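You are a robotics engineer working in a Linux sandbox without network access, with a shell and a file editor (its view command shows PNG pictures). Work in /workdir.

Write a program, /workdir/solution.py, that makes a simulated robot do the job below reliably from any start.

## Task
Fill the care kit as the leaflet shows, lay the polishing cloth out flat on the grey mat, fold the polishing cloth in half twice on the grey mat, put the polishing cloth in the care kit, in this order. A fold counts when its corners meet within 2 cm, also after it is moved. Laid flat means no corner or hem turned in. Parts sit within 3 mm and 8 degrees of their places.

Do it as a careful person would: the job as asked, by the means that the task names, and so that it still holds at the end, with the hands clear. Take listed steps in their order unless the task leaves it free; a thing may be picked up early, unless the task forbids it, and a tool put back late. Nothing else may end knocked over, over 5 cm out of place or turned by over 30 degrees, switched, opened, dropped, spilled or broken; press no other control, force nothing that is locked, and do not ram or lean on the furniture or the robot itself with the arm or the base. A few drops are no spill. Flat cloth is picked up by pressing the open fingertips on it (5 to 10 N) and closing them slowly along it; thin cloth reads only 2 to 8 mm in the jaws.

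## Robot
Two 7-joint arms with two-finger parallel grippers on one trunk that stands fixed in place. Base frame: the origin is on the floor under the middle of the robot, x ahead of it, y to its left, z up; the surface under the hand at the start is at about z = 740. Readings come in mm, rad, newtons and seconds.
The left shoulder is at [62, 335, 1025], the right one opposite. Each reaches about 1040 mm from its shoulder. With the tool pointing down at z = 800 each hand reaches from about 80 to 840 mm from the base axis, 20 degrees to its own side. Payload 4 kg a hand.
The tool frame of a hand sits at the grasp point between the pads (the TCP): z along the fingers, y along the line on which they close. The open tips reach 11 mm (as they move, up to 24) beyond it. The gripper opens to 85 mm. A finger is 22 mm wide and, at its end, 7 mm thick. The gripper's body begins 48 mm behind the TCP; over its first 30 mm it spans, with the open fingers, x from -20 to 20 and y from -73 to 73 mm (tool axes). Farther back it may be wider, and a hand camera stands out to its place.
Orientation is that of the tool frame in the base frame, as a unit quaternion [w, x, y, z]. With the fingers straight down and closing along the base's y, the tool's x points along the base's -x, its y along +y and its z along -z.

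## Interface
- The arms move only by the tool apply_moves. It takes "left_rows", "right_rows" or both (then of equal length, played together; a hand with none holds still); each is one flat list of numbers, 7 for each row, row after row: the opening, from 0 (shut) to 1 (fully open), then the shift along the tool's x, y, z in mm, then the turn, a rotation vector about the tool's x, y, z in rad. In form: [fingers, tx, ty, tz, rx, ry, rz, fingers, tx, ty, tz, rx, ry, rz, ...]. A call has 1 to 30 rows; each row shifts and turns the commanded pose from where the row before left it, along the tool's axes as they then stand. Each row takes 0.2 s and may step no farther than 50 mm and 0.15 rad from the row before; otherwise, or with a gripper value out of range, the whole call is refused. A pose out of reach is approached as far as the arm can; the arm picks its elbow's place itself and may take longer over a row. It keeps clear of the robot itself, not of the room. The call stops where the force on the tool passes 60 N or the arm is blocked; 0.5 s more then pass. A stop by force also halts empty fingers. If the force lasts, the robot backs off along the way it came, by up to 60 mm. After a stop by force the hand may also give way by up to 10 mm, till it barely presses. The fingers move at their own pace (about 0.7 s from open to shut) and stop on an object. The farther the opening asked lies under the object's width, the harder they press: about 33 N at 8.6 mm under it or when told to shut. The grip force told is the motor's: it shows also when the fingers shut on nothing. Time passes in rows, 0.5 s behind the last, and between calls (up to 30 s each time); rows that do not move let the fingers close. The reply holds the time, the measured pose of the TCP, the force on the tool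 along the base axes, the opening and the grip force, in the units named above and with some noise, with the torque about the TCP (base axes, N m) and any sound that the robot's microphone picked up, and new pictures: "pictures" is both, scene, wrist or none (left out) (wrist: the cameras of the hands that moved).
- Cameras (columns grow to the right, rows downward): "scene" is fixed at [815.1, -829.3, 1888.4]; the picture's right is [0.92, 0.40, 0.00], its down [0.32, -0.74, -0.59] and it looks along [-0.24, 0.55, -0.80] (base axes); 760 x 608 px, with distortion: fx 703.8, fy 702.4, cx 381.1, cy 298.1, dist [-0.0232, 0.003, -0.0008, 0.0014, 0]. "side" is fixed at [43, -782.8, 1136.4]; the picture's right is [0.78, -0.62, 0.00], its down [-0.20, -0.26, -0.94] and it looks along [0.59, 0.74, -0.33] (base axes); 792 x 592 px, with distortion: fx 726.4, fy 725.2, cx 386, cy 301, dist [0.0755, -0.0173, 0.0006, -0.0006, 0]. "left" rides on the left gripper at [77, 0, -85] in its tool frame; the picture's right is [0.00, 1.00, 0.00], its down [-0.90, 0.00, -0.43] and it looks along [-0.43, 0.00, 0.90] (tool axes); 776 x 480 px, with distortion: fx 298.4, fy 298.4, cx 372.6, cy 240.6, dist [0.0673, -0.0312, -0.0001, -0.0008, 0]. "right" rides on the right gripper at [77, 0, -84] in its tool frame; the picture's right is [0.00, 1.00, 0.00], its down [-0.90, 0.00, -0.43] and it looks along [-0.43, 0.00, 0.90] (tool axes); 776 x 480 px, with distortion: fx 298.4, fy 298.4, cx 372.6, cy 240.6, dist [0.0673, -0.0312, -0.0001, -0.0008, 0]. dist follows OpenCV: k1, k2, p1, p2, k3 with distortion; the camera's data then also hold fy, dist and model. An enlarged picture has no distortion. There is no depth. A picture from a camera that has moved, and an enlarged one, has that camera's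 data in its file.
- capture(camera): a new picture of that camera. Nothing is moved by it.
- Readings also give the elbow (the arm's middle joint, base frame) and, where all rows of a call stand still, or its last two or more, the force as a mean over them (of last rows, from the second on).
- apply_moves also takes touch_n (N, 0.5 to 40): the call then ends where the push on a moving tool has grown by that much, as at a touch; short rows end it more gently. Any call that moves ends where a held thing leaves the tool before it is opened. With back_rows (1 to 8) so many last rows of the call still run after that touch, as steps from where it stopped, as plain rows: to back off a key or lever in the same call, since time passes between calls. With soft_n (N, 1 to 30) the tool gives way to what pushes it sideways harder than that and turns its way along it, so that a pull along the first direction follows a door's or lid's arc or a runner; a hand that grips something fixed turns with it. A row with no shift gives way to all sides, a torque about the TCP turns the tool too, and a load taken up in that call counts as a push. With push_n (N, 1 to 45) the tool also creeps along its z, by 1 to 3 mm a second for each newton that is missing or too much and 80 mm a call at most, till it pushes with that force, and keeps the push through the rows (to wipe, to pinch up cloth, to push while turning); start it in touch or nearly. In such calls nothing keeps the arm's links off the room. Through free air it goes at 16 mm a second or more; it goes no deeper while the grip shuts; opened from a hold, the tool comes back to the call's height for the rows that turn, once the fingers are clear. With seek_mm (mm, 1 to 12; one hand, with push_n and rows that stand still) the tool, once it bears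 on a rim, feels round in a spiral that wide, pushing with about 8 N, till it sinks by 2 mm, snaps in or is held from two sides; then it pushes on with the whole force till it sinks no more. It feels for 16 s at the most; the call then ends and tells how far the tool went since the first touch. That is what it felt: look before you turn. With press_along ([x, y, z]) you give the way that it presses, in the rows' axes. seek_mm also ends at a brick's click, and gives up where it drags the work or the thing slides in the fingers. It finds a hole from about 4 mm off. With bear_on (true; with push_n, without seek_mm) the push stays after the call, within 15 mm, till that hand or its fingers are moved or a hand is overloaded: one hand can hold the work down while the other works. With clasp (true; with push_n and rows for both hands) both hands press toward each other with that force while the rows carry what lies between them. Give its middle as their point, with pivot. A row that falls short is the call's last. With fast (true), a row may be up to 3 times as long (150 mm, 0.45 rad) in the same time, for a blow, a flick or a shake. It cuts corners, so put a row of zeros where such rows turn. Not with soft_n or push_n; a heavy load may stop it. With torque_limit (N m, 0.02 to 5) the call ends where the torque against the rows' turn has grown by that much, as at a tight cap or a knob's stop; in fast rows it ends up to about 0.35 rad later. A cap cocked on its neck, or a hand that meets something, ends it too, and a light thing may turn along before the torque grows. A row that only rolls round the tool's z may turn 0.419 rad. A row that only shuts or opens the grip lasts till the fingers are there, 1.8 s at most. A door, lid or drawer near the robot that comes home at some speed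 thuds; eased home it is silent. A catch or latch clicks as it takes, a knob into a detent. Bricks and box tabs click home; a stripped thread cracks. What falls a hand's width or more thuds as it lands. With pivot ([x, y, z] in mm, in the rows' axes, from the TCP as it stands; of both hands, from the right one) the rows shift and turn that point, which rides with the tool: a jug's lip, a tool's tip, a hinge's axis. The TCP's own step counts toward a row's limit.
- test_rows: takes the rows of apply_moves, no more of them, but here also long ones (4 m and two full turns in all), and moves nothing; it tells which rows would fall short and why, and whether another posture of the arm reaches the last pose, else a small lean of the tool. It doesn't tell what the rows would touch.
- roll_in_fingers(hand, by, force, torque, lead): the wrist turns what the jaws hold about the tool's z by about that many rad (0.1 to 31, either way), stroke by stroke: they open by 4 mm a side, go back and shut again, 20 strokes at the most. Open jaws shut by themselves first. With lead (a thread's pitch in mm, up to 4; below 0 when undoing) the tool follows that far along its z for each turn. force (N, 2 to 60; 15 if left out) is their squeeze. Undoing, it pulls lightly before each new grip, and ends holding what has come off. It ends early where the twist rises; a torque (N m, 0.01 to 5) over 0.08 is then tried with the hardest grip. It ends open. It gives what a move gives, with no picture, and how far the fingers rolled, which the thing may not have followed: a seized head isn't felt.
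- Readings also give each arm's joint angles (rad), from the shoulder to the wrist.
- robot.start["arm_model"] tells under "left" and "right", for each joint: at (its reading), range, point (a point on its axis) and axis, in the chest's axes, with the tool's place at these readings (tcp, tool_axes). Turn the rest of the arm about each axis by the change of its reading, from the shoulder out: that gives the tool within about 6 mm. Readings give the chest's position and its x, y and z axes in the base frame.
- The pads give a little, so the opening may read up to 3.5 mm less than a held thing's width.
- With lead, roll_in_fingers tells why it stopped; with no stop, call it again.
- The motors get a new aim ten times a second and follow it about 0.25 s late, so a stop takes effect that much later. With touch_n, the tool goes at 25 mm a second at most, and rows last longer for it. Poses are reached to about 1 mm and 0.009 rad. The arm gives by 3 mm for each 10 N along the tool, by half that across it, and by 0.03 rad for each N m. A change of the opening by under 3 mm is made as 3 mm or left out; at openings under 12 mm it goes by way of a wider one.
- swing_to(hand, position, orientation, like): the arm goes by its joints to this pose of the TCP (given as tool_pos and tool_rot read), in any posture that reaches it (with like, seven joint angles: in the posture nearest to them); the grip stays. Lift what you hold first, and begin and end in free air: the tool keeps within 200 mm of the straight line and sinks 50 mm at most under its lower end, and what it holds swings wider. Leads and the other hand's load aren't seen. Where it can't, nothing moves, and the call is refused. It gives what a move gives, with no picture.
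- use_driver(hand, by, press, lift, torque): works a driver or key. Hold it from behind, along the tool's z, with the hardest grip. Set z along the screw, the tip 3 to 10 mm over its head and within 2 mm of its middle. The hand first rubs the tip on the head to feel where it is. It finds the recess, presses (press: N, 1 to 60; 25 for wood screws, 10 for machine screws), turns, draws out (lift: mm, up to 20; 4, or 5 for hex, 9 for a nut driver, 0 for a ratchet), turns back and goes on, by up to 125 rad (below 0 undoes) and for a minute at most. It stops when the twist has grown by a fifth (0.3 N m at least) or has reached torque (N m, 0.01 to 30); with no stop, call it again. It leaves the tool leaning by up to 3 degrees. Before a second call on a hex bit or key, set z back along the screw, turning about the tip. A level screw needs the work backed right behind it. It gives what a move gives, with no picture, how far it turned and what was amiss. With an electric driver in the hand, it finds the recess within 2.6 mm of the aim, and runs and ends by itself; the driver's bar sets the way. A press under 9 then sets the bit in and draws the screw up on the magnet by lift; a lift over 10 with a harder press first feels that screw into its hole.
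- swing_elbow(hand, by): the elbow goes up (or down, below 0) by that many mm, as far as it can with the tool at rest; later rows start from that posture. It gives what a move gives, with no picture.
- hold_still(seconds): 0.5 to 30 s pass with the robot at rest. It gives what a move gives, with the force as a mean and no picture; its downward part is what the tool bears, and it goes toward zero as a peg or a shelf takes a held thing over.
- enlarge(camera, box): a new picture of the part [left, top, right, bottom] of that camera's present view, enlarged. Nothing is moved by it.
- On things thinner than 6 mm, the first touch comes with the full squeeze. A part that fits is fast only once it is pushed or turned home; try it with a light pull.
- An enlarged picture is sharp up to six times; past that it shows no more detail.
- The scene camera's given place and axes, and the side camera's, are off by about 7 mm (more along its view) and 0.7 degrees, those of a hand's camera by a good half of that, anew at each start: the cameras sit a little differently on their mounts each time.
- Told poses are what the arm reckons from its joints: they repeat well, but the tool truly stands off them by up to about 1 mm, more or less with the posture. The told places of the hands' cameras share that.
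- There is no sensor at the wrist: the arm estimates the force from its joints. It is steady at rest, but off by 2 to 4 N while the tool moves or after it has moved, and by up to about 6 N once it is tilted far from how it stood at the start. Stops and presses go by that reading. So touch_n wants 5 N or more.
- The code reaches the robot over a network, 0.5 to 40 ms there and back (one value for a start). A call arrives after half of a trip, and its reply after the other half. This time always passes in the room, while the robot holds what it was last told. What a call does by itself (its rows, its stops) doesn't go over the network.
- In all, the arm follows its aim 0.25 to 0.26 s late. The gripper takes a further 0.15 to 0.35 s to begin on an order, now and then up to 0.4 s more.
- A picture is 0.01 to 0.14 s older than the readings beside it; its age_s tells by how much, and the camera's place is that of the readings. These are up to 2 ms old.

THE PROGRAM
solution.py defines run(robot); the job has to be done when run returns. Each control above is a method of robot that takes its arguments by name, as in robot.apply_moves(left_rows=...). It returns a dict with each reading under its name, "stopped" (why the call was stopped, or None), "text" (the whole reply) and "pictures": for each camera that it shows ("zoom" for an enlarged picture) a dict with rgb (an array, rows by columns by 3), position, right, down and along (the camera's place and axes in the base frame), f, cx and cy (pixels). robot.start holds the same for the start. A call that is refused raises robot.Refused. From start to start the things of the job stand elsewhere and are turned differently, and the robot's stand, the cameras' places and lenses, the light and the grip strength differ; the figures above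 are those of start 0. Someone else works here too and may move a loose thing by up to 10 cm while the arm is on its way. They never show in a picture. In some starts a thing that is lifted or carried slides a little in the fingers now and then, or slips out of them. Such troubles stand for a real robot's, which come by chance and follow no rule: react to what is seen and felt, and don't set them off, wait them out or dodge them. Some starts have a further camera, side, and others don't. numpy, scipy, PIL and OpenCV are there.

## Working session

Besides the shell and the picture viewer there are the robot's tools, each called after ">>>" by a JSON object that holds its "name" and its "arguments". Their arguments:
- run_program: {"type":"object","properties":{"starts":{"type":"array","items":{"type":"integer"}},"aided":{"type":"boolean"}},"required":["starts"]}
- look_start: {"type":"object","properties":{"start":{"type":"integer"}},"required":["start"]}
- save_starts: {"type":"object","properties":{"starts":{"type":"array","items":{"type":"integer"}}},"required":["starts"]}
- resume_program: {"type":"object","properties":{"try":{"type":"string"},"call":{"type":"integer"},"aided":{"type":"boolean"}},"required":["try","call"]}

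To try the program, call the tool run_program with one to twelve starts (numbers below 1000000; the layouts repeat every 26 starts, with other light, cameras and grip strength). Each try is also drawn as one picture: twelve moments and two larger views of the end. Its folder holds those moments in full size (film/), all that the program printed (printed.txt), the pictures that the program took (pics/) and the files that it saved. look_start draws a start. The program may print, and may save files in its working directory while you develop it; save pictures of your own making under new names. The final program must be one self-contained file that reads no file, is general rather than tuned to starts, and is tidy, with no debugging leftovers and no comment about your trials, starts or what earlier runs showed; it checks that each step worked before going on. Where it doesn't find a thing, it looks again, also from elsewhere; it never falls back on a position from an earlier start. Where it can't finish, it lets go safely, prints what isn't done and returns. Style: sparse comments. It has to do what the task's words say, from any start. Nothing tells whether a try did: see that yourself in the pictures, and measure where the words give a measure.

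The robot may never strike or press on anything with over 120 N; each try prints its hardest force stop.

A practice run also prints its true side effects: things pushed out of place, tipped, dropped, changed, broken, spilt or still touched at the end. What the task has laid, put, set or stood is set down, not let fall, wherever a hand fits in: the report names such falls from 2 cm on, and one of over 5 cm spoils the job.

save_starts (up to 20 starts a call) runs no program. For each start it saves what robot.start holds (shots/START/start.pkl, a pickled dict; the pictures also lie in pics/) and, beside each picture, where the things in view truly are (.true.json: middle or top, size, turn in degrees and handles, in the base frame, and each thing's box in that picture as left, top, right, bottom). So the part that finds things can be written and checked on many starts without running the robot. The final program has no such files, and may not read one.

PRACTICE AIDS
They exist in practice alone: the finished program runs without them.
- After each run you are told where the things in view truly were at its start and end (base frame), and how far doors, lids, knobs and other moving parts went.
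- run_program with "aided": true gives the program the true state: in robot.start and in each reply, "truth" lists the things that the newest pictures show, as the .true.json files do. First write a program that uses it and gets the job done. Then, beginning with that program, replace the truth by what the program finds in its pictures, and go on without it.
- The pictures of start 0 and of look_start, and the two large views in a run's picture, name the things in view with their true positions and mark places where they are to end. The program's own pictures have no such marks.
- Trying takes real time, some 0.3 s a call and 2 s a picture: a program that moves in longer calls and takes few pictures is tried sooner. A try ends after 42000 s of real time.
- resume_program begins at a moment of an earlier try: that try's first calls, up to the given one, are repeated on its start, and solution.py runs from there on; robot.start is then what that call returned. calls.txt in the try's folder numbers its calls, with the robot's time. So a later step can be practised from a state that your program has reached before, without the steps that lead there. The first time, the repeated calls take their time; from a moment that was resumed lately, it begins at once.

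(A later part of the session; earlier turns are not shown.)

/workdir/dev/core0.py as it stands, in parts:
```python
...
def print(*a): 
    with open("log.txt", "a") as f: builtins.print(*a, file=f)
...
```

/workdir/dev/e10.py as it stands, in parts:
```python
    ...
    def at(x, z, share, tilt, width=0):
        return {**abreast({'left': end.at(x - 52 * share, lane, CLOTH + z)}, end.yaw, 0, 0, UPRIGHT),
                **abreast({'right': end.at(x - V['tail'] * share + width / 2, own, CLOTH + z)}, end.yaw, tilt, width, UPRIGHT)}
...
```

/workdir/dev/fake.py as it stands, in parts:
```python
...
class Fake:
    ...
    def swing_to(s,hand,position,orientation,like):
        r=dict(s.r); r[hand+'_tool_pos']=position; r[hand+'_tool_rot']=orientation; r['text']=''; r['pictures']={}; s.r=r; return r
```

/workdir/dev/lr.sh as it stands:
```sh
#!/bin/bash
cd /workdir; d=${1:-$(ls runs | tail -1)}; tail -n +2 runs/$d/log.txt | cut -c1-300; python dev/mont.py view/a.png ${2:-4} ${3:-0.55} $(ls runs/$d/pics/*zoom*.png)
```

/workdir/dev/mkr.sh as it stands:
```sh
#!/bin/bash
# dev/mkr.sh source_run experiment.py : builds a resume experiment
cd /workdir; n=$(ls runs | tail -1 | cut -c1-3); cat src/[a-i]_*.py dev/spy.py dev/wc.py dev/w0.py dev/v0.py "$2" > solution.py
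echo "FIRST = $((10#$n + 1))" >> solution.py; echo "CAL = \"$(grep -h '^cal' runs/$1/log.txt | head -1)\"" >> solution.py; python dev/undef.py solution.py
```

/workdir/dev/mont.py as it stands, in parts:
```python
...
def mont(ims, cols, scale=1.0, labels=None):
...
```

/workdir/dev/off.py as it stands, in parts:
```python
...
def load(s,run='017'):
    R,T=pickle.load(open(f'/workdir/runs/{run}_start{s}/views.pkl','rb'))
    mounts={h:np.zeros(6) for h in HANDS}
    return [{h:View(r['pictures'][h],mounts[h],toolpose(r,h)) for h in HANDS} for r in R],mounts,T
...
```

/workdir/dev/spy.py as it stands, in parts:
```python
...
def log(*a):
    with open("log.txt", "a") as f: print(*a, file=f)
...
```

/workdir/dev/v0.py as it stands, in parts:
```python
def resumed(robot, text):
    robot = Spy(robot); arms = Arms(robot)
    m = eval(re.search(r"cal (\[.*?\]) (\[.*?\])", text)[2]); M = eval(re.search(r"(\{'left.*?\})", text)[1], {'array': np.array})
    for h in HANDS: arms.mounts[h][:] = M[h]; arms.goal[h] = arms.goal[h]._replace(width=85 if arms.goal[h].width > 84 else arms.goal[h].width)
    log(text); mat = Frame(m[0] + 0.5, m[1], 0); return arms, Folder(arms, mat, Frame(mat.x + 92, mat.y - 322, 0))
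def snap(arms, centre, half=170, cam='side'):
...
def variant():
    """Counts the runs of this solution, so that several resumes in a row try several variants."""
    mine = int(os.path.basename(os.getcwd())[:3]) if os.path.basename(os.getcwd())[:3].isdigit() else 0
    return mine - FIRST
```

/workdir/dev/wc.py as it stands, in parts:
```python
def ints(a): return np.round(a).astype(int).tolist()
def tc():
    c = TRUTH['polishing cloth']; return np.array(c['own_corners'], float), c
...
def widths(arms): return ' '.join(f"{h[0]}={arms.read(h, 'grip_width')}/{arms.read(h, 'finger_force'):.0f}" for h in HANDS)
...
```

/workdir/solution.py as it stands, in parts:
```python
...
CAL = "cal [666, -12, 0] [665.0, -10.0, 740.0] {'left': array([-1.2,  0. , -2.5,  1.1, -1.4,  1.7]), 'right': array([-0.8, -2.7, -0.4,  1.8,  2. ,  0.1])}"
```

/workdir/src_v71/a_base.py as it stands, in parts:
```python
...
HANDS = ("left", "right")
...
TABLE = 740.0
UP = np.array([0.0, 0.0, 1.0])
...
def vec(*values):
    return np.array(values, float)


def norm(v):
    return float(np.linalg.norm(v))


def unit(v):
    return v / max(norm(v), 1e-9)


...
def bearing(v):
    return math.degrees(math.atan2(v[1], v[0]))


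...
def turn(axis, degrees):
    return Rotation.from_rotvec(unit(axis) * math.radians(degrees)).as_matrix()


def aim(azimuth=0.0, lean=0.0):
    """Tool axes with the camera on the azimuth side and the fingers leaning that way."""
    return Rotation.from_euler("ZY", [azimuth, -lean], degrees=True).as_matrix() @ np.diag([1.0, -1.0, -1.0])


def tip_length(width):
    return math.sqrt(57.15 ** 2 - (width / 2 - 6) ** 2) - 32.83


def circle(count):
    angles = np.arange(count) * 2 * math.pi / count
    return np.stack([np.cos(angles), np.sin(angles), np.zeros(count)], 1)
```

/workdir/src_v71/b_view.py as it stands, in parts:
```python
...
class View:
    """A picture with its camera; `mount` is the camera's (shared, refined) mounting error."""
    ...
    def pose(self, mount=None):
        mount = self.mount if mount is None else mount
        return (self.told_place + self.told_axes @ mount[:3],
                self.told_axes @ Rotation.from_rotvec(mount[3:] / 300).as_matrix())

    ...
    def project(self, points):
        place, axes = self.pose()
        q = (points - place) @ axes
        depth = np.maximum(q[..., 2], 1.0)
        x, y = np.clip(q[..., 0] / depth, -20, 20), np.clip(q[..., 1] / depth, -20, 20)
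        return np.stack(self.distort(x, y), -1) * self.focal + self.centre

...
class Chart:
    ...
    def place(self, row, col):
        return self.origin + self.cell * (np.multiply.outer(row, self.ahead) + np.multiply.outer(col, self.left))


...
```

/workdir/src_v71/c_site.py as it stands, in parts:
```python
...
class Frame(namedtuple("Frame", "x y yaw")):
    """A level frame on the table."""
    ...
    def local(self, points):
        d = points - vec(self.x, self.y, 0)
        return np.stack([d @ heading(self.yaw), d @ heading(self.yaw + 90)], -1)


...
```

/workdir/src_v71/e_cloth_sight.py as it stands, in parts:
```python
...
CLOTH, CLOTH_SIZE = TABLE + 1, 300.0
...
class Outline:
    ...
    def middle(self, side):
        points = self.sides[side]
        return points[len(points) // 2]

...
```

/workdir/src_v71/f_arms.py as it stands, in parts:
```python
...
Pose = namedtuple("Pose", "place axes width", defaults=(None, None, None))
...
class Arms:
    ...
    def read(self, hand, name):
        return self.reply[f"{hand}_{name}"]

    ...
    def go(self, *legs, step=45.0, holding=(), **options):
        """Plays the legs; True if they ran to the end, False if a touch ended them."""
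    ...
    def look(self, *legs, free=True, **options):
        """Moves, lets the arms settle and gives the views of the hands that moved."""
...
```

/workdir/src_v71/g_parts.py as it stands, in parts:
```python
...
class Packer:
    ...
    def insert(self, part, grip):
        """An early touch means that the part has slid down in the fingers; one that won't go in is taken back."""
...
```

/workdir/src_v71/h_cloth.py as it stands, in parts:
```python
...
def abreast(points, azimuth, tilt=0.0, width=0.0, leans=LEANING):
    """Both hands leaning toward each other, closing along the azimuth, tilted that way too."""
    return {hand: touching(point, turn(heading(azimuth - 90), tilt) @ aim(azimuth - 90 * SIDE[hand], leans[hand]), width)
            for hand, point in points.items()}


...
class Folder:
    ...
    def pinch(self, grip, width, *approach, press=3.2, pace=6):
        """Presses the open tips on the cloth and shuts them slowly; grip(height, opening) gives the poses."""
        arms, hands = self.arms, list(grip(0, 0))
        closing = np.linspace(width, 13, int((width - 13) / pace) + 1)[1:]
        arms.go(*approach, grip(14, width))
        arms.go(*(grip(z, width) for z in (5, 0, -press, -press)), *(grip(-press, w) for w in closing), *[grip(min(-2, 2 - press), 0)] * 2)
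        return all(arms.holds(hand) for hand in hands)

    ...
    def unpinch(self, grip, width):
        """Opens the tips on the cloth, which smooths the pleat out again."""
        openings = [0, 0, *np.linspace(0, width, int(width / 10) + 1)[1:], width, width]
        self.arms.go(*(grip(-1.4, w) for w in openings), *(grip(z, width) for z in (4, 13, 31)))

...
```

```bash
cd /workdir; for v in 23 25 44 49 62; do echo "=== v$v"; awk '/def fold_twice/,/def reached|def put_away/' src_v$v/h_cloth.py | cut -c1-190 | head -70; done | head -230
```

```text
=== v23
    def fold_twice(self, strip, width=50, gap=28, rise=45, inward=12, inset=20, hover=2.5, left_width=42):
        """Gives the outline of the square.

        Pressing fingers drag the upper layer only, so at the open side they just start a ridge;
        lifting the folded side then raises the lower layer into it.
        """
        arms, mat = self.arms, self.mat
        folded, free = strip.middle(0), strip.middle(2)
        across = unit(folded - free)
        azimuth = bearing(across) - 90
        left, right = folded - across * 12 + UP, free + across * inset + UP

        def grip(z, w):
            return {**abreast({"left": left + UP * z}, azimuth, 0, w),
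                    **abreast({"right": right + UP * z}, azimuth, 0, gap + (width - gap) * max(0, w - 13) / (left_width - 13))}

        def ridge(w):
            return abreast({"right": right + UP * hover}, azimuth, 0, w)

        self.pinch(grip, left_width, grip(70, left_width))
        top = left + UP * rise - across * inward
        arms.go(ridge(gap), ridge(gap), {**abreast({"left": top}, azimuth), "step": 12}, ridge(gap), holding=["left"])
        self.note("tent")
        views = arms.look(*(ridge(w) for w in np.linspace(gap, 13, 3)[1:]), ridge(0), ridge(0), holding=HANDS)
        self.overhang([views["right"]], right, azimuth)
        half, length = norm(top - right) / 2, (CLOTH_SIZE - width) / 2
        arms.go(*(abreast(either_side(level(top + right) / 2 + UP * (CLOTH + z), azimuth, half), azimuth) for z in (rise + 15, length + 15)),
                step=22, holding=HANDS)
        self.note("hang")
        end = vec(np.clip(560, mat.x - 150, mat.x - 20), np.clip(0, mat.y - 90, mat.y + 90), CLOTH)
        self.lay_square(end, 0, half, length, 48, 44, 22)
        return self.look()

    def note(self, tag):
        pass

    def stow(self, square, pin=40, slant=-6, tilt=28):
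        """Takes the open end, so that the corners stay together: one finger pins it, the other ploughs it up."""
        arms, kit, width = self.arms, self.kit, pin + 12
        fold = square.sides[1][20:-20]
        azimuth = bearing(fold[-1] - fold[0]) + 90
        frame = Frame(*square.centre[:2], azimuth)
        x, y = frame.local(square.points).T
        sides = {hand: SIDE[hand] * ((SIDE[hand] * y)[x > x.max() - 55].max() - 15) for hand in HANDS}
        pins = {hand: frame.at(x[abs(y - side) < 16].max() - pin, side) for hand, side in sides.items()}

        def grip(z, w):
            return abreast({hand: point + heading(azimuth) * w / 2 + UP * (z + 0.5) for hand, point in pins.items()}, azimuth, slant, w)

        wide = {hand: pose._replace(place=pose.place + heading(azimuth + 90) * SIDE[hand] * 25) for hand, pose in grip(110, width).items()}
        if not self.pinch(grip, width, wide, grip(35, width)):
            raise Slipped("the folded cloth was missed")
        self.note("plough")
        length, half = CLOTH_SIZE / 2 - pin, norm(pins["left"] - pins["right"]) / 2
        arms.go({hand: arms.moved(hand, vec(-50, 0, length + 42)) for hand in HANDS}, step=30, holding=HANDS)
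        self.note("hang")
        self.lay_square(kit.at(-184, 0, KIT_FLOOR + 1), kit.yaw, half, length, 25, tilt, 45)
        arms.go(self.lifted(60), {**self.aside("left"), "right": Pose(kit.at(-215, 0, TABLE + 200), aim(kit.yaw, 25), 85)})
        return Outline([arms.look({"right": Pose()})["right"]], kit.at(-150, 0, KIT_FLOOR + 4))


=== v25
    def fold_twice(self, strip, width=42, bare=0.0, inset=6.2, bearing_laid=45, lead=80):
        """Gives the outline of the square.

        Pressing fingers drag only the layer they touch, so at the open side they take the lower one by its bare hem.
        """
        arms, mat = self.arms, self.mat
        folded, free = strip.middle(0), strip.middle(2)
        across = unit(folded - free)
        azimuth = bearing(across) - 90
        left, right = folded - across * 12 + UP, free + across * inset

        def grip(z, w):
            return abreast({"left": left + UP * z, "right": right + UP * z}, azimuth, 0, w)

        def push(inward, z):
            return abreast({"right": right + across * inward + UP * z}, azimuth, 0, width)

        approach = [grip(70, width)]
        if bare:
            approach += [{**grip(20, width), **push(9, 14)}, {**push(9, -0.3), "step": 7}, push(9, -0.3), {**push(9 + bare, -0.3), "rows": 3},
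                         push(9 + bare, -0.3), push(9 + bare, 10)]
        if not self.pinch(grip, width, *approach):
            raise Slipped("the strip was missed")
        views = arms.look({"right": Pose()}, free=False)
        self.overhang([views["right"]], right, azimuth)
        half, length = norm(left - right) / 2, (CLOTH_SIZE - width) / 2
        arms.go({hand: arms.moved(hand, vec(-25, 0, length + 15)) for hand in HANDS}, step=25, holding=HANDS)
        self.note("hang")
        centre = vec(np.clip(590, mat.x - 85, mat.x - 20), np.clip(20, mat.y - 85, mat.y + 85), CLOTH)
        self.lay_square(centre - heading(bearing_laid) * (length - 75), bearing_laid, half, length, lead, 44, 22)
        return self.look(azimuth=bearing_laid)

    def note(self, tag):
        pass

    def excess(self, square):
        """How far the loose corners stand out beyond a true quarter, lengthwise and sideways, and the frame for that."""
        point, along = square.line(1)
        frame = Frame(*point[:2], bearing(along) + 90)
        x, y = frame.local(square.points).T
        far, right = x[y < y.min() + 35].max(), y[x > x.max() - 35].min()
        return frame, far, right, far - CLOTH_SIZE / 2, y[x > x.max() - 35].max() - right - CLOTH_SIZE / 2

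    def shove(self, hand, edge, azimuth, distance):
        """Ploughs an edge toward the robot with the fingertips' lowest corners on the ground."""
        axes = aim(azimuth, least_lean(hand, edge + heading(azimuth) * 20 + UP * 50, azimuth, 14))

        def at(x, z):
            return {hand: touching(edge + heading(azimuth) * (x + 4.5) + UP * z, axes, 12)}

        self.arms.go(at(8, 45), {**at(8, -1), "step": 12}, at(8, -1), {**at(-distance, -1), "step": 4}, at(-distance, -1),
                     at(5 - distance, 0), {**at(10 - distance, 30), "step": 12})

    def square_up(self, square):
        frame, far, right, long, wide = self.excess(square)
        self.shove("right", frame.at(far, right + 13), frame.yaw, max(long, 0) + 2)
        self.note("along")
        self.arms.go({"right": Pose(self.mat.at(-120, -160, TABLE + 200), aim(0, 22))})
        self.shove("left" if frame.yaw > 25 else "right", frame.at(CLOTH_SIZE / 2 - 14, right), frame.yaw - 90, max(wide, 0) + 2)
        return self.look(self.lifted(40), azimuth=square.azimuth)

    def stow(self, square, side=0, pin=46, half=61):
        """One finger of each hand pins the square while the other ploughs its folded edge up against it."""
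        arms, kit, width = self.arms, self.kit, pin + 14
        point, across = square.line(side)
        frame = Frame(*point[:2], bearing(across) + 90)
        x, y = frame.local(square.points).T
        centre = (y[x < pin].min() + y[x < pin].max()) / 2

        def grip(z, w):
=== v44
    def fold_twice(self, strip, deep=(34, 46), lane=14, skew=0, iron=0.5, stop=3, sweep=88):
        """Draws the strip within reach and lays its near end on the far one; gives the outline of the square."""
        arms, mat = self.arms, self.mat
        point, along = strip.line(2)
        frame = Frame(*point[:2], bearing(along))
        x, y = frame.local(strip.points).T
        close = y[x < x.min() + 40]
        deep = dict(zip(HANDS, deep))
        lanes = {"left": close.max() - 17, "right": close.min() + lane}
        pins = {hand: frame.at(x[abs(y - lanes[hand]) < 8].min() + deep[hand], lanes[hand]) for hand in HANDS}
        widths = {"left": deep["left"] + 12, "right": deep["right"] / heading(skew)[0] + 12}
        self.plough(pins, {"left": frame.yaw, "right": frame.yaw + skew}, widths, 2.0, UPRIGHT)
        views = arms.look({hand: arms.moved(hand, UP * 50 + along * 15) for hand in HANDS}, step=15, holding=HANDS, free=False)
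        beneath = Chart(frame.at(x[y < close.min() + 60].min() + 26, close.min() + 45), (10, 35), 1.0, frame.yaw)
        self.note(f"beneath {cloth_mask(views.values(), beneath).mean():.2f}")

        end = Frame(min(680, mat.x + 60), np.clip(20, mat.y - 60, mat.y + 60) - 75, 0)
        lanes = {hand: lanes[hand] - close.min() for hand in HANDS}

        def at(x, z, share, width=0, ahead=0):
            """Both hands with the end's right corner due at x."""
            poses = {}
            for hand in HANDS:
                azimuth = end.yaw - skew * share * (hand == "right")
                point = end.at(x - deep[hand] * share, lanes[hand], CLOTH + z) + heading(azimuth) * ahead
                poses.update(abreast({hand: point}, azimuth, 0, width, UPRIGHT))
            return poses

        views = arms.look(at(-255, 75, -0.4), at(-205, 100, -0.2), at(-150, 112, 0), step=20, holding=HANDS, free=False)
        chart = Chart(end.at(0, 75, CLOTH + 1), (110, 150), 1.0)
        points = chart.points[cloth_mask(views.values(), chart) > 0]
        tips = [points[np.argmax(points @ heading(SIDE[hand] * 45))] for hand in HANDS]
        end = Frame(*tips[1][:2], bearing(tips[0] - tips[1]) - 90)
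        x, y = end.local(points).T
        end = Frame(*end.at(x[y < 30].max(), y[x > -30].min())[:2], end.yaw)
        self.note(f"tail {np.round(end)}")
        arms.go(at(stop - 68, 60, 0.6), at(stop - 15, 20, 1), {**at(stop, 7, 1), "step": 8}, step=20, holding=HANDS)
        arms.go(*(at(stop, 7, 1, w, w / 4) for w in (14, 28, 42, 56, 56, 56)))
        self.note("open")
        arms.go(at(stop, 4 - iron, 1, 56, 14), {**at(stop, 4 - iron, 1, 56, sweep), "step": 10}, at(stop, 12, 1, 56, sweep))
        return self.look({hand: arms.moved(hand, UP * 30) for hand in HANDS}, {hand: arms.moved(hand, vec(0, SIDE[hand] * 40, 90)) for hand in HANDS}, azimuth=end.yaw)

    def note(self, tag):
        pass

    def stow(self, square, pin=46, half=58):
        """Hangs the square from its folded edge, which holds all layers, and draws it down into the kit."""
        arms, kit = self.arms, self.kit
        point, across = square.line(1)
        frame = Frame(*point[:2], bearing(across) + 90)
        x, y = frame.local(square.points).T
        centre = (y[x < pin].min() + y[x < pin].max()) / 2
        self.plough(either_side(frame.at(pin, centre), frame.yaw, half), dict.fromkeys(HANDS, frame.yaw), dict.fromkeys(HANDS, pin + 14), 4.2, LEANING)
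        self.note("plough")
        length = CLOTH_SIZE / 2 - pin
        arms.go({hand: arms.moved(hand, heading(frame.yaw) * 40 + UP * (length + 42)) for hand in HANDS}, step=30, holding=HANDS)
        self.note("hang")
        self.lay_square(kit.at(-192, 0, KIT_FLOOR + 1), kit.yaw, half, length, 30, 28, 45)
        arms.go(self.lifted(60), {**self.aside("left"), "right": Pose(kit.at(-215, 0, TABLE + 200), aim(kit.yaw, 25), 85)})
        return Outline([arms.look({"right": Pose()})["right"]], kit.at(-150, 0, KIT_FLOOR + 4), kit.yaw)


=== v49
    def fold_twice(self, strip):
        """Draws the strip within reach and lays its near end on the far one; gives the outline of the square."""
        arms, mat, deep = self.arms, self.mat, {"left": 34, "right": 46}
        point, along = strip.line(2)
        frame = Frame(*point[:2], bearing(along))
        x, y = frame.local(strip.points).T
        close = y[x < x.min() + 40]
        lanes = {"left": close.max() - 17, "right": close.min() + 14}
        pins = {hand: frame.at(x[abs(y - lanes[hand]) < 8].min() + deep[hand], lanes[hand]) for hand in HANDS}
        self.plough(pins, frame.yaw, {hand: deep[hand] + 12 for hand in HANDS}, 2.0, UPRIGHT)
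        views = arms.look({hand: arms.moved(hand, UP * 50 + along * 15) for hand in HANDS}, step=15, holding=HANDS, free=False)
        beneath = Chart(frame.at(x[y < close.min() + 60].min() + 26, close.min() + 45), (10, 35), 1.0, frame.yaw)
        self.note(f"beneath {cloth_mask(views.values(), beneath).mean():.2f}")

        end = Frame(min(675, mat.x + 60), np.clip(20, mat.y - 60, mat.y + 60) - 75, 0)

        def at(x, z, share, width=0, ahead=0):
            """Both hands; with the whole share of the way gone, the held end is due at x."""
            points = {hand: end.at(x + ahead - (deep[hand] - 3 * (hand == "left")) * share, lanes[hand] - close.min(), CLOTH + z) for hand in HANDS}
            return abreast(points, end.yaw, 0, width, UPRIGHT)

        views = arms.look(at(-255, 75, -0.4), at(-205, 100, -0.2), at(-150, 112, 0), step=20, holding=HANDS, free=False)
        chart = Chart(end.at(0, 75, CLOTH + 1), (110, 150), 1.0)
        points = chart.points[cloth_mask(views.values(), chart) > 0]
        if not len(points):
            raise Slipped("the strip's far end is not to be seen")
        tips = [points[np.argmax(points @ heading(SIDE[hand] * 45))] for hand in HANDS]
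        end = Frame(*tips[1][:2], bearing(tips[0] - tips[1]) - 90)
        x, y = end.local(points).T
        end = Frame(*end.at(x[y < 30].max(), y[x > -30].min())[:2], end.yaw)
        self.note(f"tail {np.round(end)}")
        arms.go(at(-71, 60, 0.6), at(-18, 20, 1), {**at(-3, 7, 1), "step": 8}, step=20, holding=HANDS)
```

```bash
cd /workdir; python - <<'E'
import pickle,glob
f=sorted(glob.glob('runs/075*/r*.pkl'))[-1]
r,T=pickle.load(open(f,'rb'))
for k,v in T.items(): print(k, {a:(b if len(str(b))<200 else str(b)[:200]) for a,b in v.items()})
E
OMP_NUM_THREADS=1 python dev/st.py 071 2>&1 | cut -c1-220; cat dev/mont.py
```

```text
link tube {'name': 'link tube', 'centre': [545.0, 220.0, 769.0], 'size': [18.0, 18.0, 58.0], 'yaw': -13.0, 'tilt': 0, 'foot_top_z': [740.0, 798.0]}
cleaner bottle {'name': 'cleaner bottle', 'centre': [485.0, 217.0, 776.0], 'size': [28.0, 28.0, 72.0], 'yaw': -133.0, 'tilt': 0, 'foot_top_z': [740.0, 812.0]}
polish tin {'name': 'polish tin', 'centre': [779.0, 361.0, 754.0], 'size': [44.0, 44.0, 29.0], 'yaw': 42.0, 'tilt': 0, 'foot_top_z': [740.0, 769.0]}
black loupe {'name': 'black loupe', 'centre': [630.0, 278.0, 757.0], 'size': [32.0, 32.0, 34.0], 'yaw': 17.0, 'tilt': 0, 'foot_top_z': [740.0, 774.0]}
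polishing cloth {'name': 'polishing cloth', 'centre': [581.0, 12.0, 748.0], 'corners': [[657.0, -52.0, 745.0], [636.0, 97.0, 742.0], [512.0, 70.0, 746.0], [539.0, -76.0, 743.0]], 'top_z': 785.0, 'own_corners': [[599.0, -10.0, 769.0], [599.0, -7.0, 754.0], [657.0, -52.0, 745.0], [656.0, -49.0, 741.0]], 'lies_open': 0.22}
grey mat_top {'name': 'grey mat', 'top': [665.0, -10.0, 740.0], 'size': [400.0, 400.0], 'yaw': -90.0}
care kit_top {'name': 'care kit', 'top': [607.0, -332.0, 745.0], 'size': [216.0, 220.0], 'yaw': -90.0}
care kit {'name': 'care kit', 'centre': [645.0, -332.0, 753.0], 'size': [228.0, 308.0, 26.0], 'yaw': -90.0, 'tilt': 0, 'foot_top_z': [740.0, 766.0]}
care kit leaflet {'name': 'care kit leaflet', 'centre': [982.0, -93.0, 873.0], 'size': [420.0, 193.0, 265.0], 'yaw': -100.0, 'tilt': 0, 'foot_top_z': [740.0, 1005.0]}
071_start497 f2[ 2.3/32 7.2/16]  12 (-10, -1)(-12, -1)( -1, -6) | st[ 3.6/10 3.6/31]  23 (-22, -7)(-17,  0)(-12,-16)
071_start498 f2[  1.9/17 7.6/6] 210 (-185, 65)(-11,-23)( -1,-37)
071_start499 f2[  2.0/28 4.9/4]  12 ( -2, -2)(  2,  3)( -1, -9) | st[ 7.9/15 3.6/29]  20 (-12,-11)( -1, -5)( -9,-18)
071_start500 f2[  1.6/39 3.1/8]  13 ( -7, -4)(-10, -2)(  1, -8) | st[ 6.8/31 6.5/40]  18 (-17, -6)(-13, -4)( -2,-11)
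071_start501 f2[ 1.9/26 3.1/26]  20 ( 11,  1)( 16,  2)( -2, -7) | st[ 6.8/13 7.2/12]  30 (-19,-17)( -5,-13)(-19,-23)
071_start502 f2[  4.1/4 7.6/14] 201 (-173, 86)(-12,-35)(-32,-51)
071_start503 f2[ 2.0/40 2.9/41]  16 (  7, 11)( 11,  2)(  6, -5) | st[ 4.0/14 7.6/19]  22 ( -1,  7)(  4, -5)( -5,-15)
071_start504 f2[ 1.6/42 2.9/42]  33 (-20,-11)(-33, -5)( -3,-11) | st[  4.8/8 7.6/18]  53 (  0,-52)( -2,-32)( 26,-46)
071_start505 f2[ 1.5/26 7.3/12] 110 (-109,-14)(-14,-28)(-15,-41)
071_start506 f2[  8.5/12 4.8/4]  13 (-10, -8)( -1, -4)(  1, -9) | st[  7.5/10 5.1/6]  16 (-11,-12)( -2,-10)(  0,-12)
071_start507 f2[ 3.2/24 3.2/24]  13 (  3,  8)( -3,  8)(  2, -4) | st[ 7.9/14 7.6/13]  15 ( -4, -2)( -3,  5)(  0,-10)
fold2 mean [-3.5 -0.8 -3.8  0.4  0.4 -7.4] sd [ 9.6  7.  14.2  4.   2.6  2.2]
stow change mean [-11.1  -7.6  -5.7  -5.7  -7.6  -8.1] sd [8.4 5.  6.6 4.8 5.4 4.3]
import sys, cv2, numpy as np
def mont(ims, cols, scale=1.0, labels=None):
    out=[]
    h=max(i.shape[0] for i in ims); w=max(i.shape[1] for i in ims)
    for k,i in enumerate(ims):
        c=np.zeros((h,w,3),np.uint8); c[:i.shape[0],:i.shape[1]]=i if i.ndim==3 else i[...,None]
        c=cv2.resize(c,None,fx=scale,fy=scale,interpolation=cv2.INTER_AREA if scale<1 else cv2.INTER_CUBIC)
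        if labels: cv2.putText(c,str(labels[k]),(5,20),0,0.6,(0,0,255),2)
        out.append(c)
    while len(out)%cols: out.append(np.zeros_like(out[0]))
    return np.vstack([np.hstack(out[i:i+cols]) for i in range(0,len(out),cols)])
if __name__=='__main__':
    o=sys.argv[1]; cols=int(sys.argv[2]); sc=float(sys.argv[3]); fs=sys.argv[4:]
    cv2.imwrite(o,mont([cv2.imread(f) for f in fs],cols,sc,[f.replace('pics/','').replace('.png','')[-22:] for f in fs]))
```

```bash
cd /workdir; cat > dev/e11.py <<'E'
SIDEWAYS_JOINTS = [0.15, 0.9, 0.0, 2.0, 1.9, -0.9, 1.1]
def sideways(point, yaw, lean, roll, width=0.0):
    axes = aim(yaw + 90, lean) @ turn(UP, roll)
    lower = axes[:, 1] * np.sign(axes[2, 1]) * width / 2
    return {"right": Pose(point + lower - axes[:, 2] * tip_length(width), axes, width)}
def swing_like(arms, hand, pose, like):
    x, y, z, w = Rotation.from_matrix(pose.axes).as_quat().tolist()
    arms.reply = arms.robot.swing_to(hand=hand, position=pose.place.tolist(), orientation=[w, x, y, z], like=like)
    arms.goal[hand] = arms.goal[hand]._replace(place=pose.place, axes=pose.axes)
def run(robot):
    arms, f = resumed(robot, CAL); V = {**BASE, **VARIANTS[variant() % len(VARIANTS)]}; log(os.getcwd(), V); mat = f.mat
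    strip = f.look(azimuth=20)
    folded, free = strip.middle(0), strip.middle(2); across = unit(folded - free); breadth = norm(folded - free)
    frame = Frame(*free[:2], bearing(across) - 90); log(frame, breadth)
    def tell(tag, centre=None, half=70):
        C = tc()[0]
        if centre is not None: snap(arms, centre, half)
        log(f'[{arms.robot.n}]', tag, widths(arms), [arms.read(h, 'contact_force') for h in HANDS], 'frame', ints(np.c_[frame.local(C), C[:, 2] - TABLE]), arms.read('right', 'joint angles'))
    def grip(z, w, y=0): return abreast({'left': frame.at(0, breadth - 12 + y, CLOTH + 1 + z)}, frame.yaw, 0, w)
    def under(y, z, w): return sideways(frame.at(0, y, TABLE + z), frame.yaw, 58, -90, w)
    swing_like(arms, 'right', under(-50, 130, 70)['right'], SIDEWAYS_JOINTS)
    f.pinch(grip, 42, {**grip(70, 42), **under(-40, 40, 70)}); tell('pinched')
    for z, y in ((45, -10), (80, -25), (115, -55), (150, -90), (230, -110)):
        arms.go(grip(z, 0, y), {'right': Pose(), 'rows': 2}, step=15, pictures='wrist'); tell(f'lift {z}', frame.at(0, 50, TABLE + z / 2), 150)
    arms.go(under(-90, 130, 70))
    arms.go(grip(190, 0, -70), grip(100, 0, 0), grip(15, 0, 70), grip(4, 0, 80), step=20)
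    f.unpinch(lambda z, w: grip(z + 2, w, 80), 50); arms.go(grip(120, 60, 140), pictures='wrist'); tell('trailed', frame.at(0, 120, TABLE), 150)
BASE = dict()
VARIANTS = [{}]
E
dev/mkr.sh 072_start516 dev/e11.py
```

```text
NO ATTRIBUTE CORNER_PINCH 1231
NO ATTRIBUTE CORNER_PINCH 1300
NO ATTRIBUTE CORNER_PINCH 1307
NO ATTRIBUTE CELL 381
NO ATTRIBUTE CELL 384
NO ATTRIBUTE HALF 385
NO ATTRIBUTE CORNER_TAIL 1234
NO ATTRIBUTE CORNER_PINCH 1307
NO ATTRIBUTE HALF 396
NO ATTRIBUTE CORNER_TAIL 1191
NO ATTRIBUTE CORNER_PINCH 1191
NO ATTRIBUTE HALF 386
```

>>> {"name": "resume_program", "arguments": {"try": "072_start516", "call": 26, "aided": true}}

```text
start 516: the program ran to its end; ended at 143 s after 20 calls; force stops 0; side effects: none; picture: runs/076_start516/film.png
truly, at the start (base frame, mm): link tube middle [545.0, 220.0, 769.0], turned -13.0 degrees; cleaner bottle middle [485.0, 217.0, 776.0], turned -133.0 degrees; polish tin middle [779.0, 361.0, 754.0], turned 42.0 degrees; black loupe middle [630.0, 278.0, 757.0], turned 17.0 degrees; polishing cloth middle [634.0, 23.0, 748.0], its own corners [[516.0, 57.0, 741.0], [458.0, -13.0, 748.0], [721.0, -75.0, 741.0], [754.0, 164.0, 741.0]], 44% lying open; grey mat top [665.0, -10.0, 740.0], turned -90.0 degrees; care kit top [607.0, -332.0, 745.0], turned -90.0 degrees; care kit middle [645.0, -332.0, 753.0], turned -90.0 degrees
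truly, at the end (base frame, mm): link tube middle [545.0, 220.0, 769.0], turned -13.0 degrees; cleaner bottle middle [485.0, 217.0, 776.0], turned -133.0 degrees; polish tin middle [779.0, 361.0, 754.0], turned 42.0 degrees; black loupe middle [630.0, 278.0, 757.0], turned 17.0 degrees; polishing cloth middle [592.0, 76.0, 751.0], its own corners [[601.0, 18.0, 741.0], [593.0, -14.0, 741.0], [647.0, 16.0, 741.0], [607.0, -7.0, 740.0]], 22% lying open; grey mat top [665.0, -10.0, 740.0], turned -90.0 degrees; care kit top [607.0, -332.0, 745.0], turned -90.0 degrees; care kit middle [645.0, -332.0, 753.0], turned -90.0 degrees; care kit leaflet middle [982.0, -93.0, 873.0], turned -100.0 degrees
```

```bash
cd /workdir; dev/lr.sh "" 3 0.7; d=$(ls runs | tail -1); ls runs/$d/pics; python dev/mont.py view/b.png 3 0.7 $(ls runs/$d/pics/*right*.png | tail -6)
```

```text
/workdir/runs/076_start516 {}
  [1] see A=0.486 L=[300, 146, 301, 146] tips=[90, 95, 96, 90] T [[520, -106], [519, -106], [803, -2], [799, -2]] open=0.51 top=751 max=302
Frame(x=np.float64(663.3572421853273), y=np.float64(-59.37079741897938), yaw=18.41260438616456) 148.6308508461893
   pinch 42 l=2.7/8 r=70.0/0
[4] pinched l=2.7/8 r=70.0/0 [[-0.4, -0.8, 3.9], [-2.8, 0.9, -0.6]] frame [[-150, 20, 1], [-150, 22, 3], [145, 31, 4], [140, 31, 1]] [-0.038, 1.365, -0.066, 0.634, 2.271, -1.593, 0.525]
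[7] lift 45 l=2.7/8 r=70.0/0 [[0.0, 1.7, -0.2], [-3.0, 0.7, -0.4]] frame [[-148, 30, 1], [-148, 32, 3], [139, 39, 4], [136, 38, 1]] [-0.038, 1.365, -0.066, 0.634, 2.271, -1.593, 0.525]
[9] lift 80 l=2.7/8 r=70.0/0 [[-1.7, 1.7, 0.1], [-2.9, 0.8, -0.4]] frame [[-135, 45, 1], [-136, 47, 3], [126, 51, 4], [122, 49, 1]] [-0.038, 1.365, -0.065, 0.634, 2.271, -1.593, 0.525]
[11] lift 115 l=2.7/8 r=70.0/0 [[-0.7, -0.3, -2.4], [-2.9, 0.8, -0.4]] frame [[-108, 48, 1], [-105, 46, 3], [103, 58, 3], [99, 54, 1]] [-0.038, 1.365, -0.065, 0.634, 2.271, -1.593, 0.525]
[13] lift 150 l=2.7/8 r=70.0/0 [[-1.8, 0.6, -0.7], [-2.9, 0.8, -0.4]] frame [[-80, 39, 1], [-76, 29, 1], [46, 58, 1], [26, 36, 0]] [-0.038, 1.365, -0.065, 0.634, 2.271, -1.593, 0.525]
[15] lift 230 l=2.7/8 r=70.0/0 [[-0.7, 0.0, -0.9], [-2.9, 0.8, -0.4]] frame [[-47, 25, 45], [-51, -22, 58], [27, 18, 63], [12, 14, 65]] [-0.038, 1.365, -0.065, 0.634, 2.271, -1.593, 0.525]
[20] trailed l=60.9/0 r=70.0/0 [[-0.7, 1.7, -1.1], [-2.9, 0.9, 0.6]] frame [[-35, 93, 1], [-52, 65, 1], [8, 77, 1], [-37, 67, 0]] [-0.093, 1.314, -0.044, 0.449, 2.253, -1.792, 0.379]
043_left.json
043_left.png
043_right.json
043_right.png
049_left.json
049_left.png
049_right.json
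049_right.png
050_side.json
050_side.png
051_zoom.json
051_zoom.png
052_left.json
052_left.png
052_right.json
052_right.png
053_zoom.json
053_zoom.png
054_left.json
054_left.png
054_right.json
054_right.png
055_zoom.json
055_zoom.png
056_left.json
056_left.png
056_right.json
056_right.png
058_zoom.json
058_zoom.png
059_left.json
059_left.png
059_right.json
059_right.png
060_zoom.json
060_zoom.png
065_left.json
065_left.png
066_zoom.json
066_zoom.png
```

View /workdir/view/a.png

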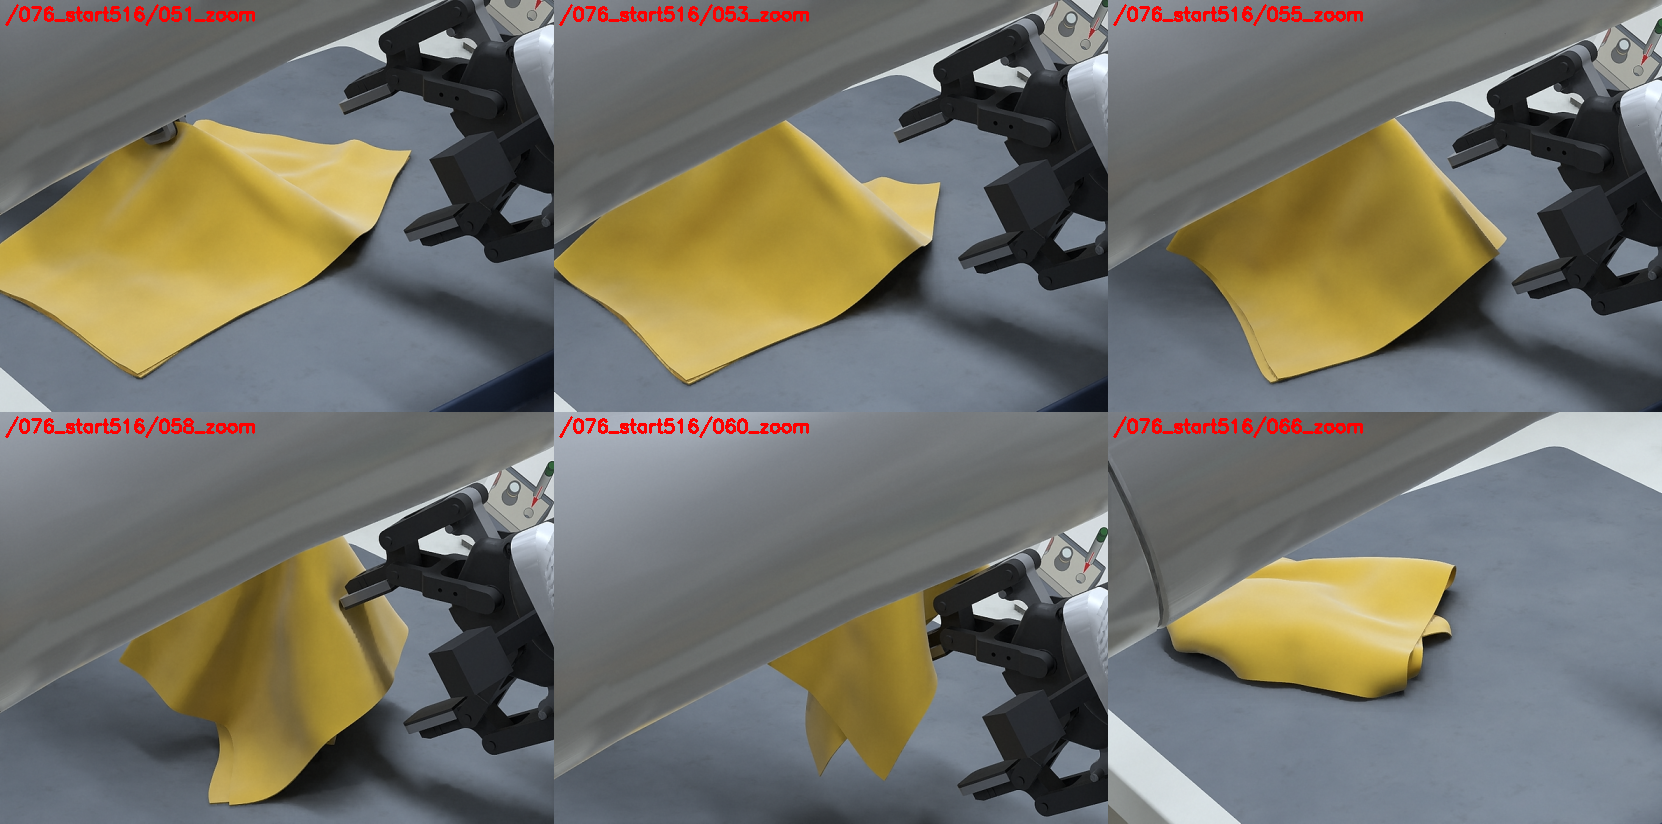

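View /workdir/view/b.png

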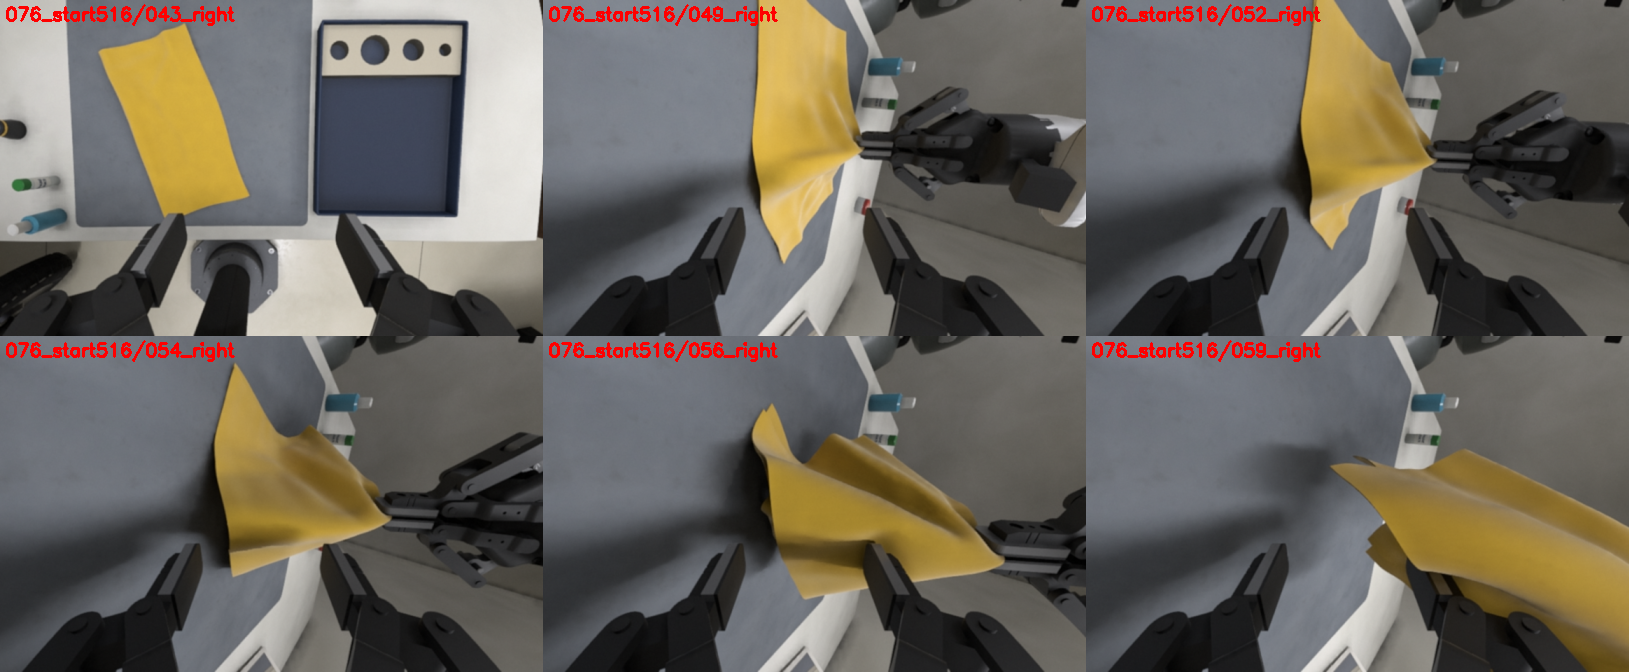

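```bash
cd /workdir; cat > dev/t20.py <<'E'
import sys, json, glob
exec(open('/workdir/src/a_base.py').read()); exec(open('/workdir/src/b_view.py').read()); exec(open('/workdir/src/c_site.py').read())
def load(p):
    j = json.load(open(p + '.json')); j['rgb'] = cv2.imread(p + '.png')[..., ::-1]
    return j
d = 'runs/076_start516/pics/'
print({k: v for k, v in load(d + '053_zoom').items() if k != 'rgb'}); print({k: v for k, v in load(d + '052_right').items() if k != 'rgb'})
E
python dev/t20.py; grep '^cal' runs/072_start516/log.txt
```

```text
{'position': [127.2, -722.3, 1239.9], 'right': [0.7694, -0.6387, 0.0], 'down': [-0.2772, -0.3339, -0.901], 'along': [0.5755, 0.6932, -0.4339], 'f': 2485.6, 'cx': 530.7, 'cy': 214.0, 'age_s': 0.077}
{'position': [624.3, -186.2, 862.0], 'right': [-0.1687, 0.5013, 0.8487], 'down': [0.9716, -0.0607, 0.229], 'along': [0.1663, 0.8631, -0.4768], 'f': 298.4, 'cx': 372.6, 'cy': 240.6, 'fy': 298.4, 'dist': [0.0673, -0.0312, -0.0001, -0.0008, 0], 'model': 'radial', 'age_s': 0.084}
cal [666, -12, 0] [665.0, -10.0, 740.0] {'left': array([-1.2,  0. , -2.5,  1.1, -1.4,  1.7]), 'right': array([-0.8, -2.7, -0.4,  1.8,  2. ,  0.1])}
```

```bash
cd /workdir; cat > dev/t20.py <<'E'
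import sys, json, glob
exec(open('/workdir/src/a_base.py').read()); exec(open('/workdir/src/b_view.py').read()); exec(open('/workdir/src/c_site.py').read())
def load(p):
    j = json.load(open(p + '.json')); j['rgb'] = cv2.imread(p + '.png')[..., ::-1]
    return j
d = 'runs/076_start516/pics/'
F = Frame(663.36, -59.37, 18.41)
out = []
for zoom, right in (('051', '049'), ('053', '052'), ('055', '054')):
    for p, m in ((zoom + '_zoom', np.zeros(6)), (right + '_right', vec(-0.8, -2.7, -0.4, 1.8, 2., 0.1))):
        v = View(load(d + p), m); im = np.ascontiguousarray(v.rgb[..., ::-1].astype(np.uint8)); k = 1
        if 'right' in p: k = 3; im = cv2.resize(im, None, fx=3, fy=3, interpolation=cv2.INTER_CUBIC)
        for y in (-20, 0, 20, 40):
            for z in (0, 20, 40, 60):
                u = v.project(F.at(0, y, 740 + z)) * k; cv2.circle(im, tuple(np.int32(u)), 3, (0, 0, 255) if y == 0 else (255, 0, 0), -1)
        c = np.int32(v.project(F.at(0, 10, 765)) * k); out.append(im[max(0, c[1] - 200):c[1] + 200, max(0, c[0] - 250):c[0] + 250])
sys.path.insert(0, 'dev'); from mont import mont
cv2.imwrite('view/a.png', mont(out[::2] + out[1::2], 3))
E
python dev/t20.py
```

```text
(no output)
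```

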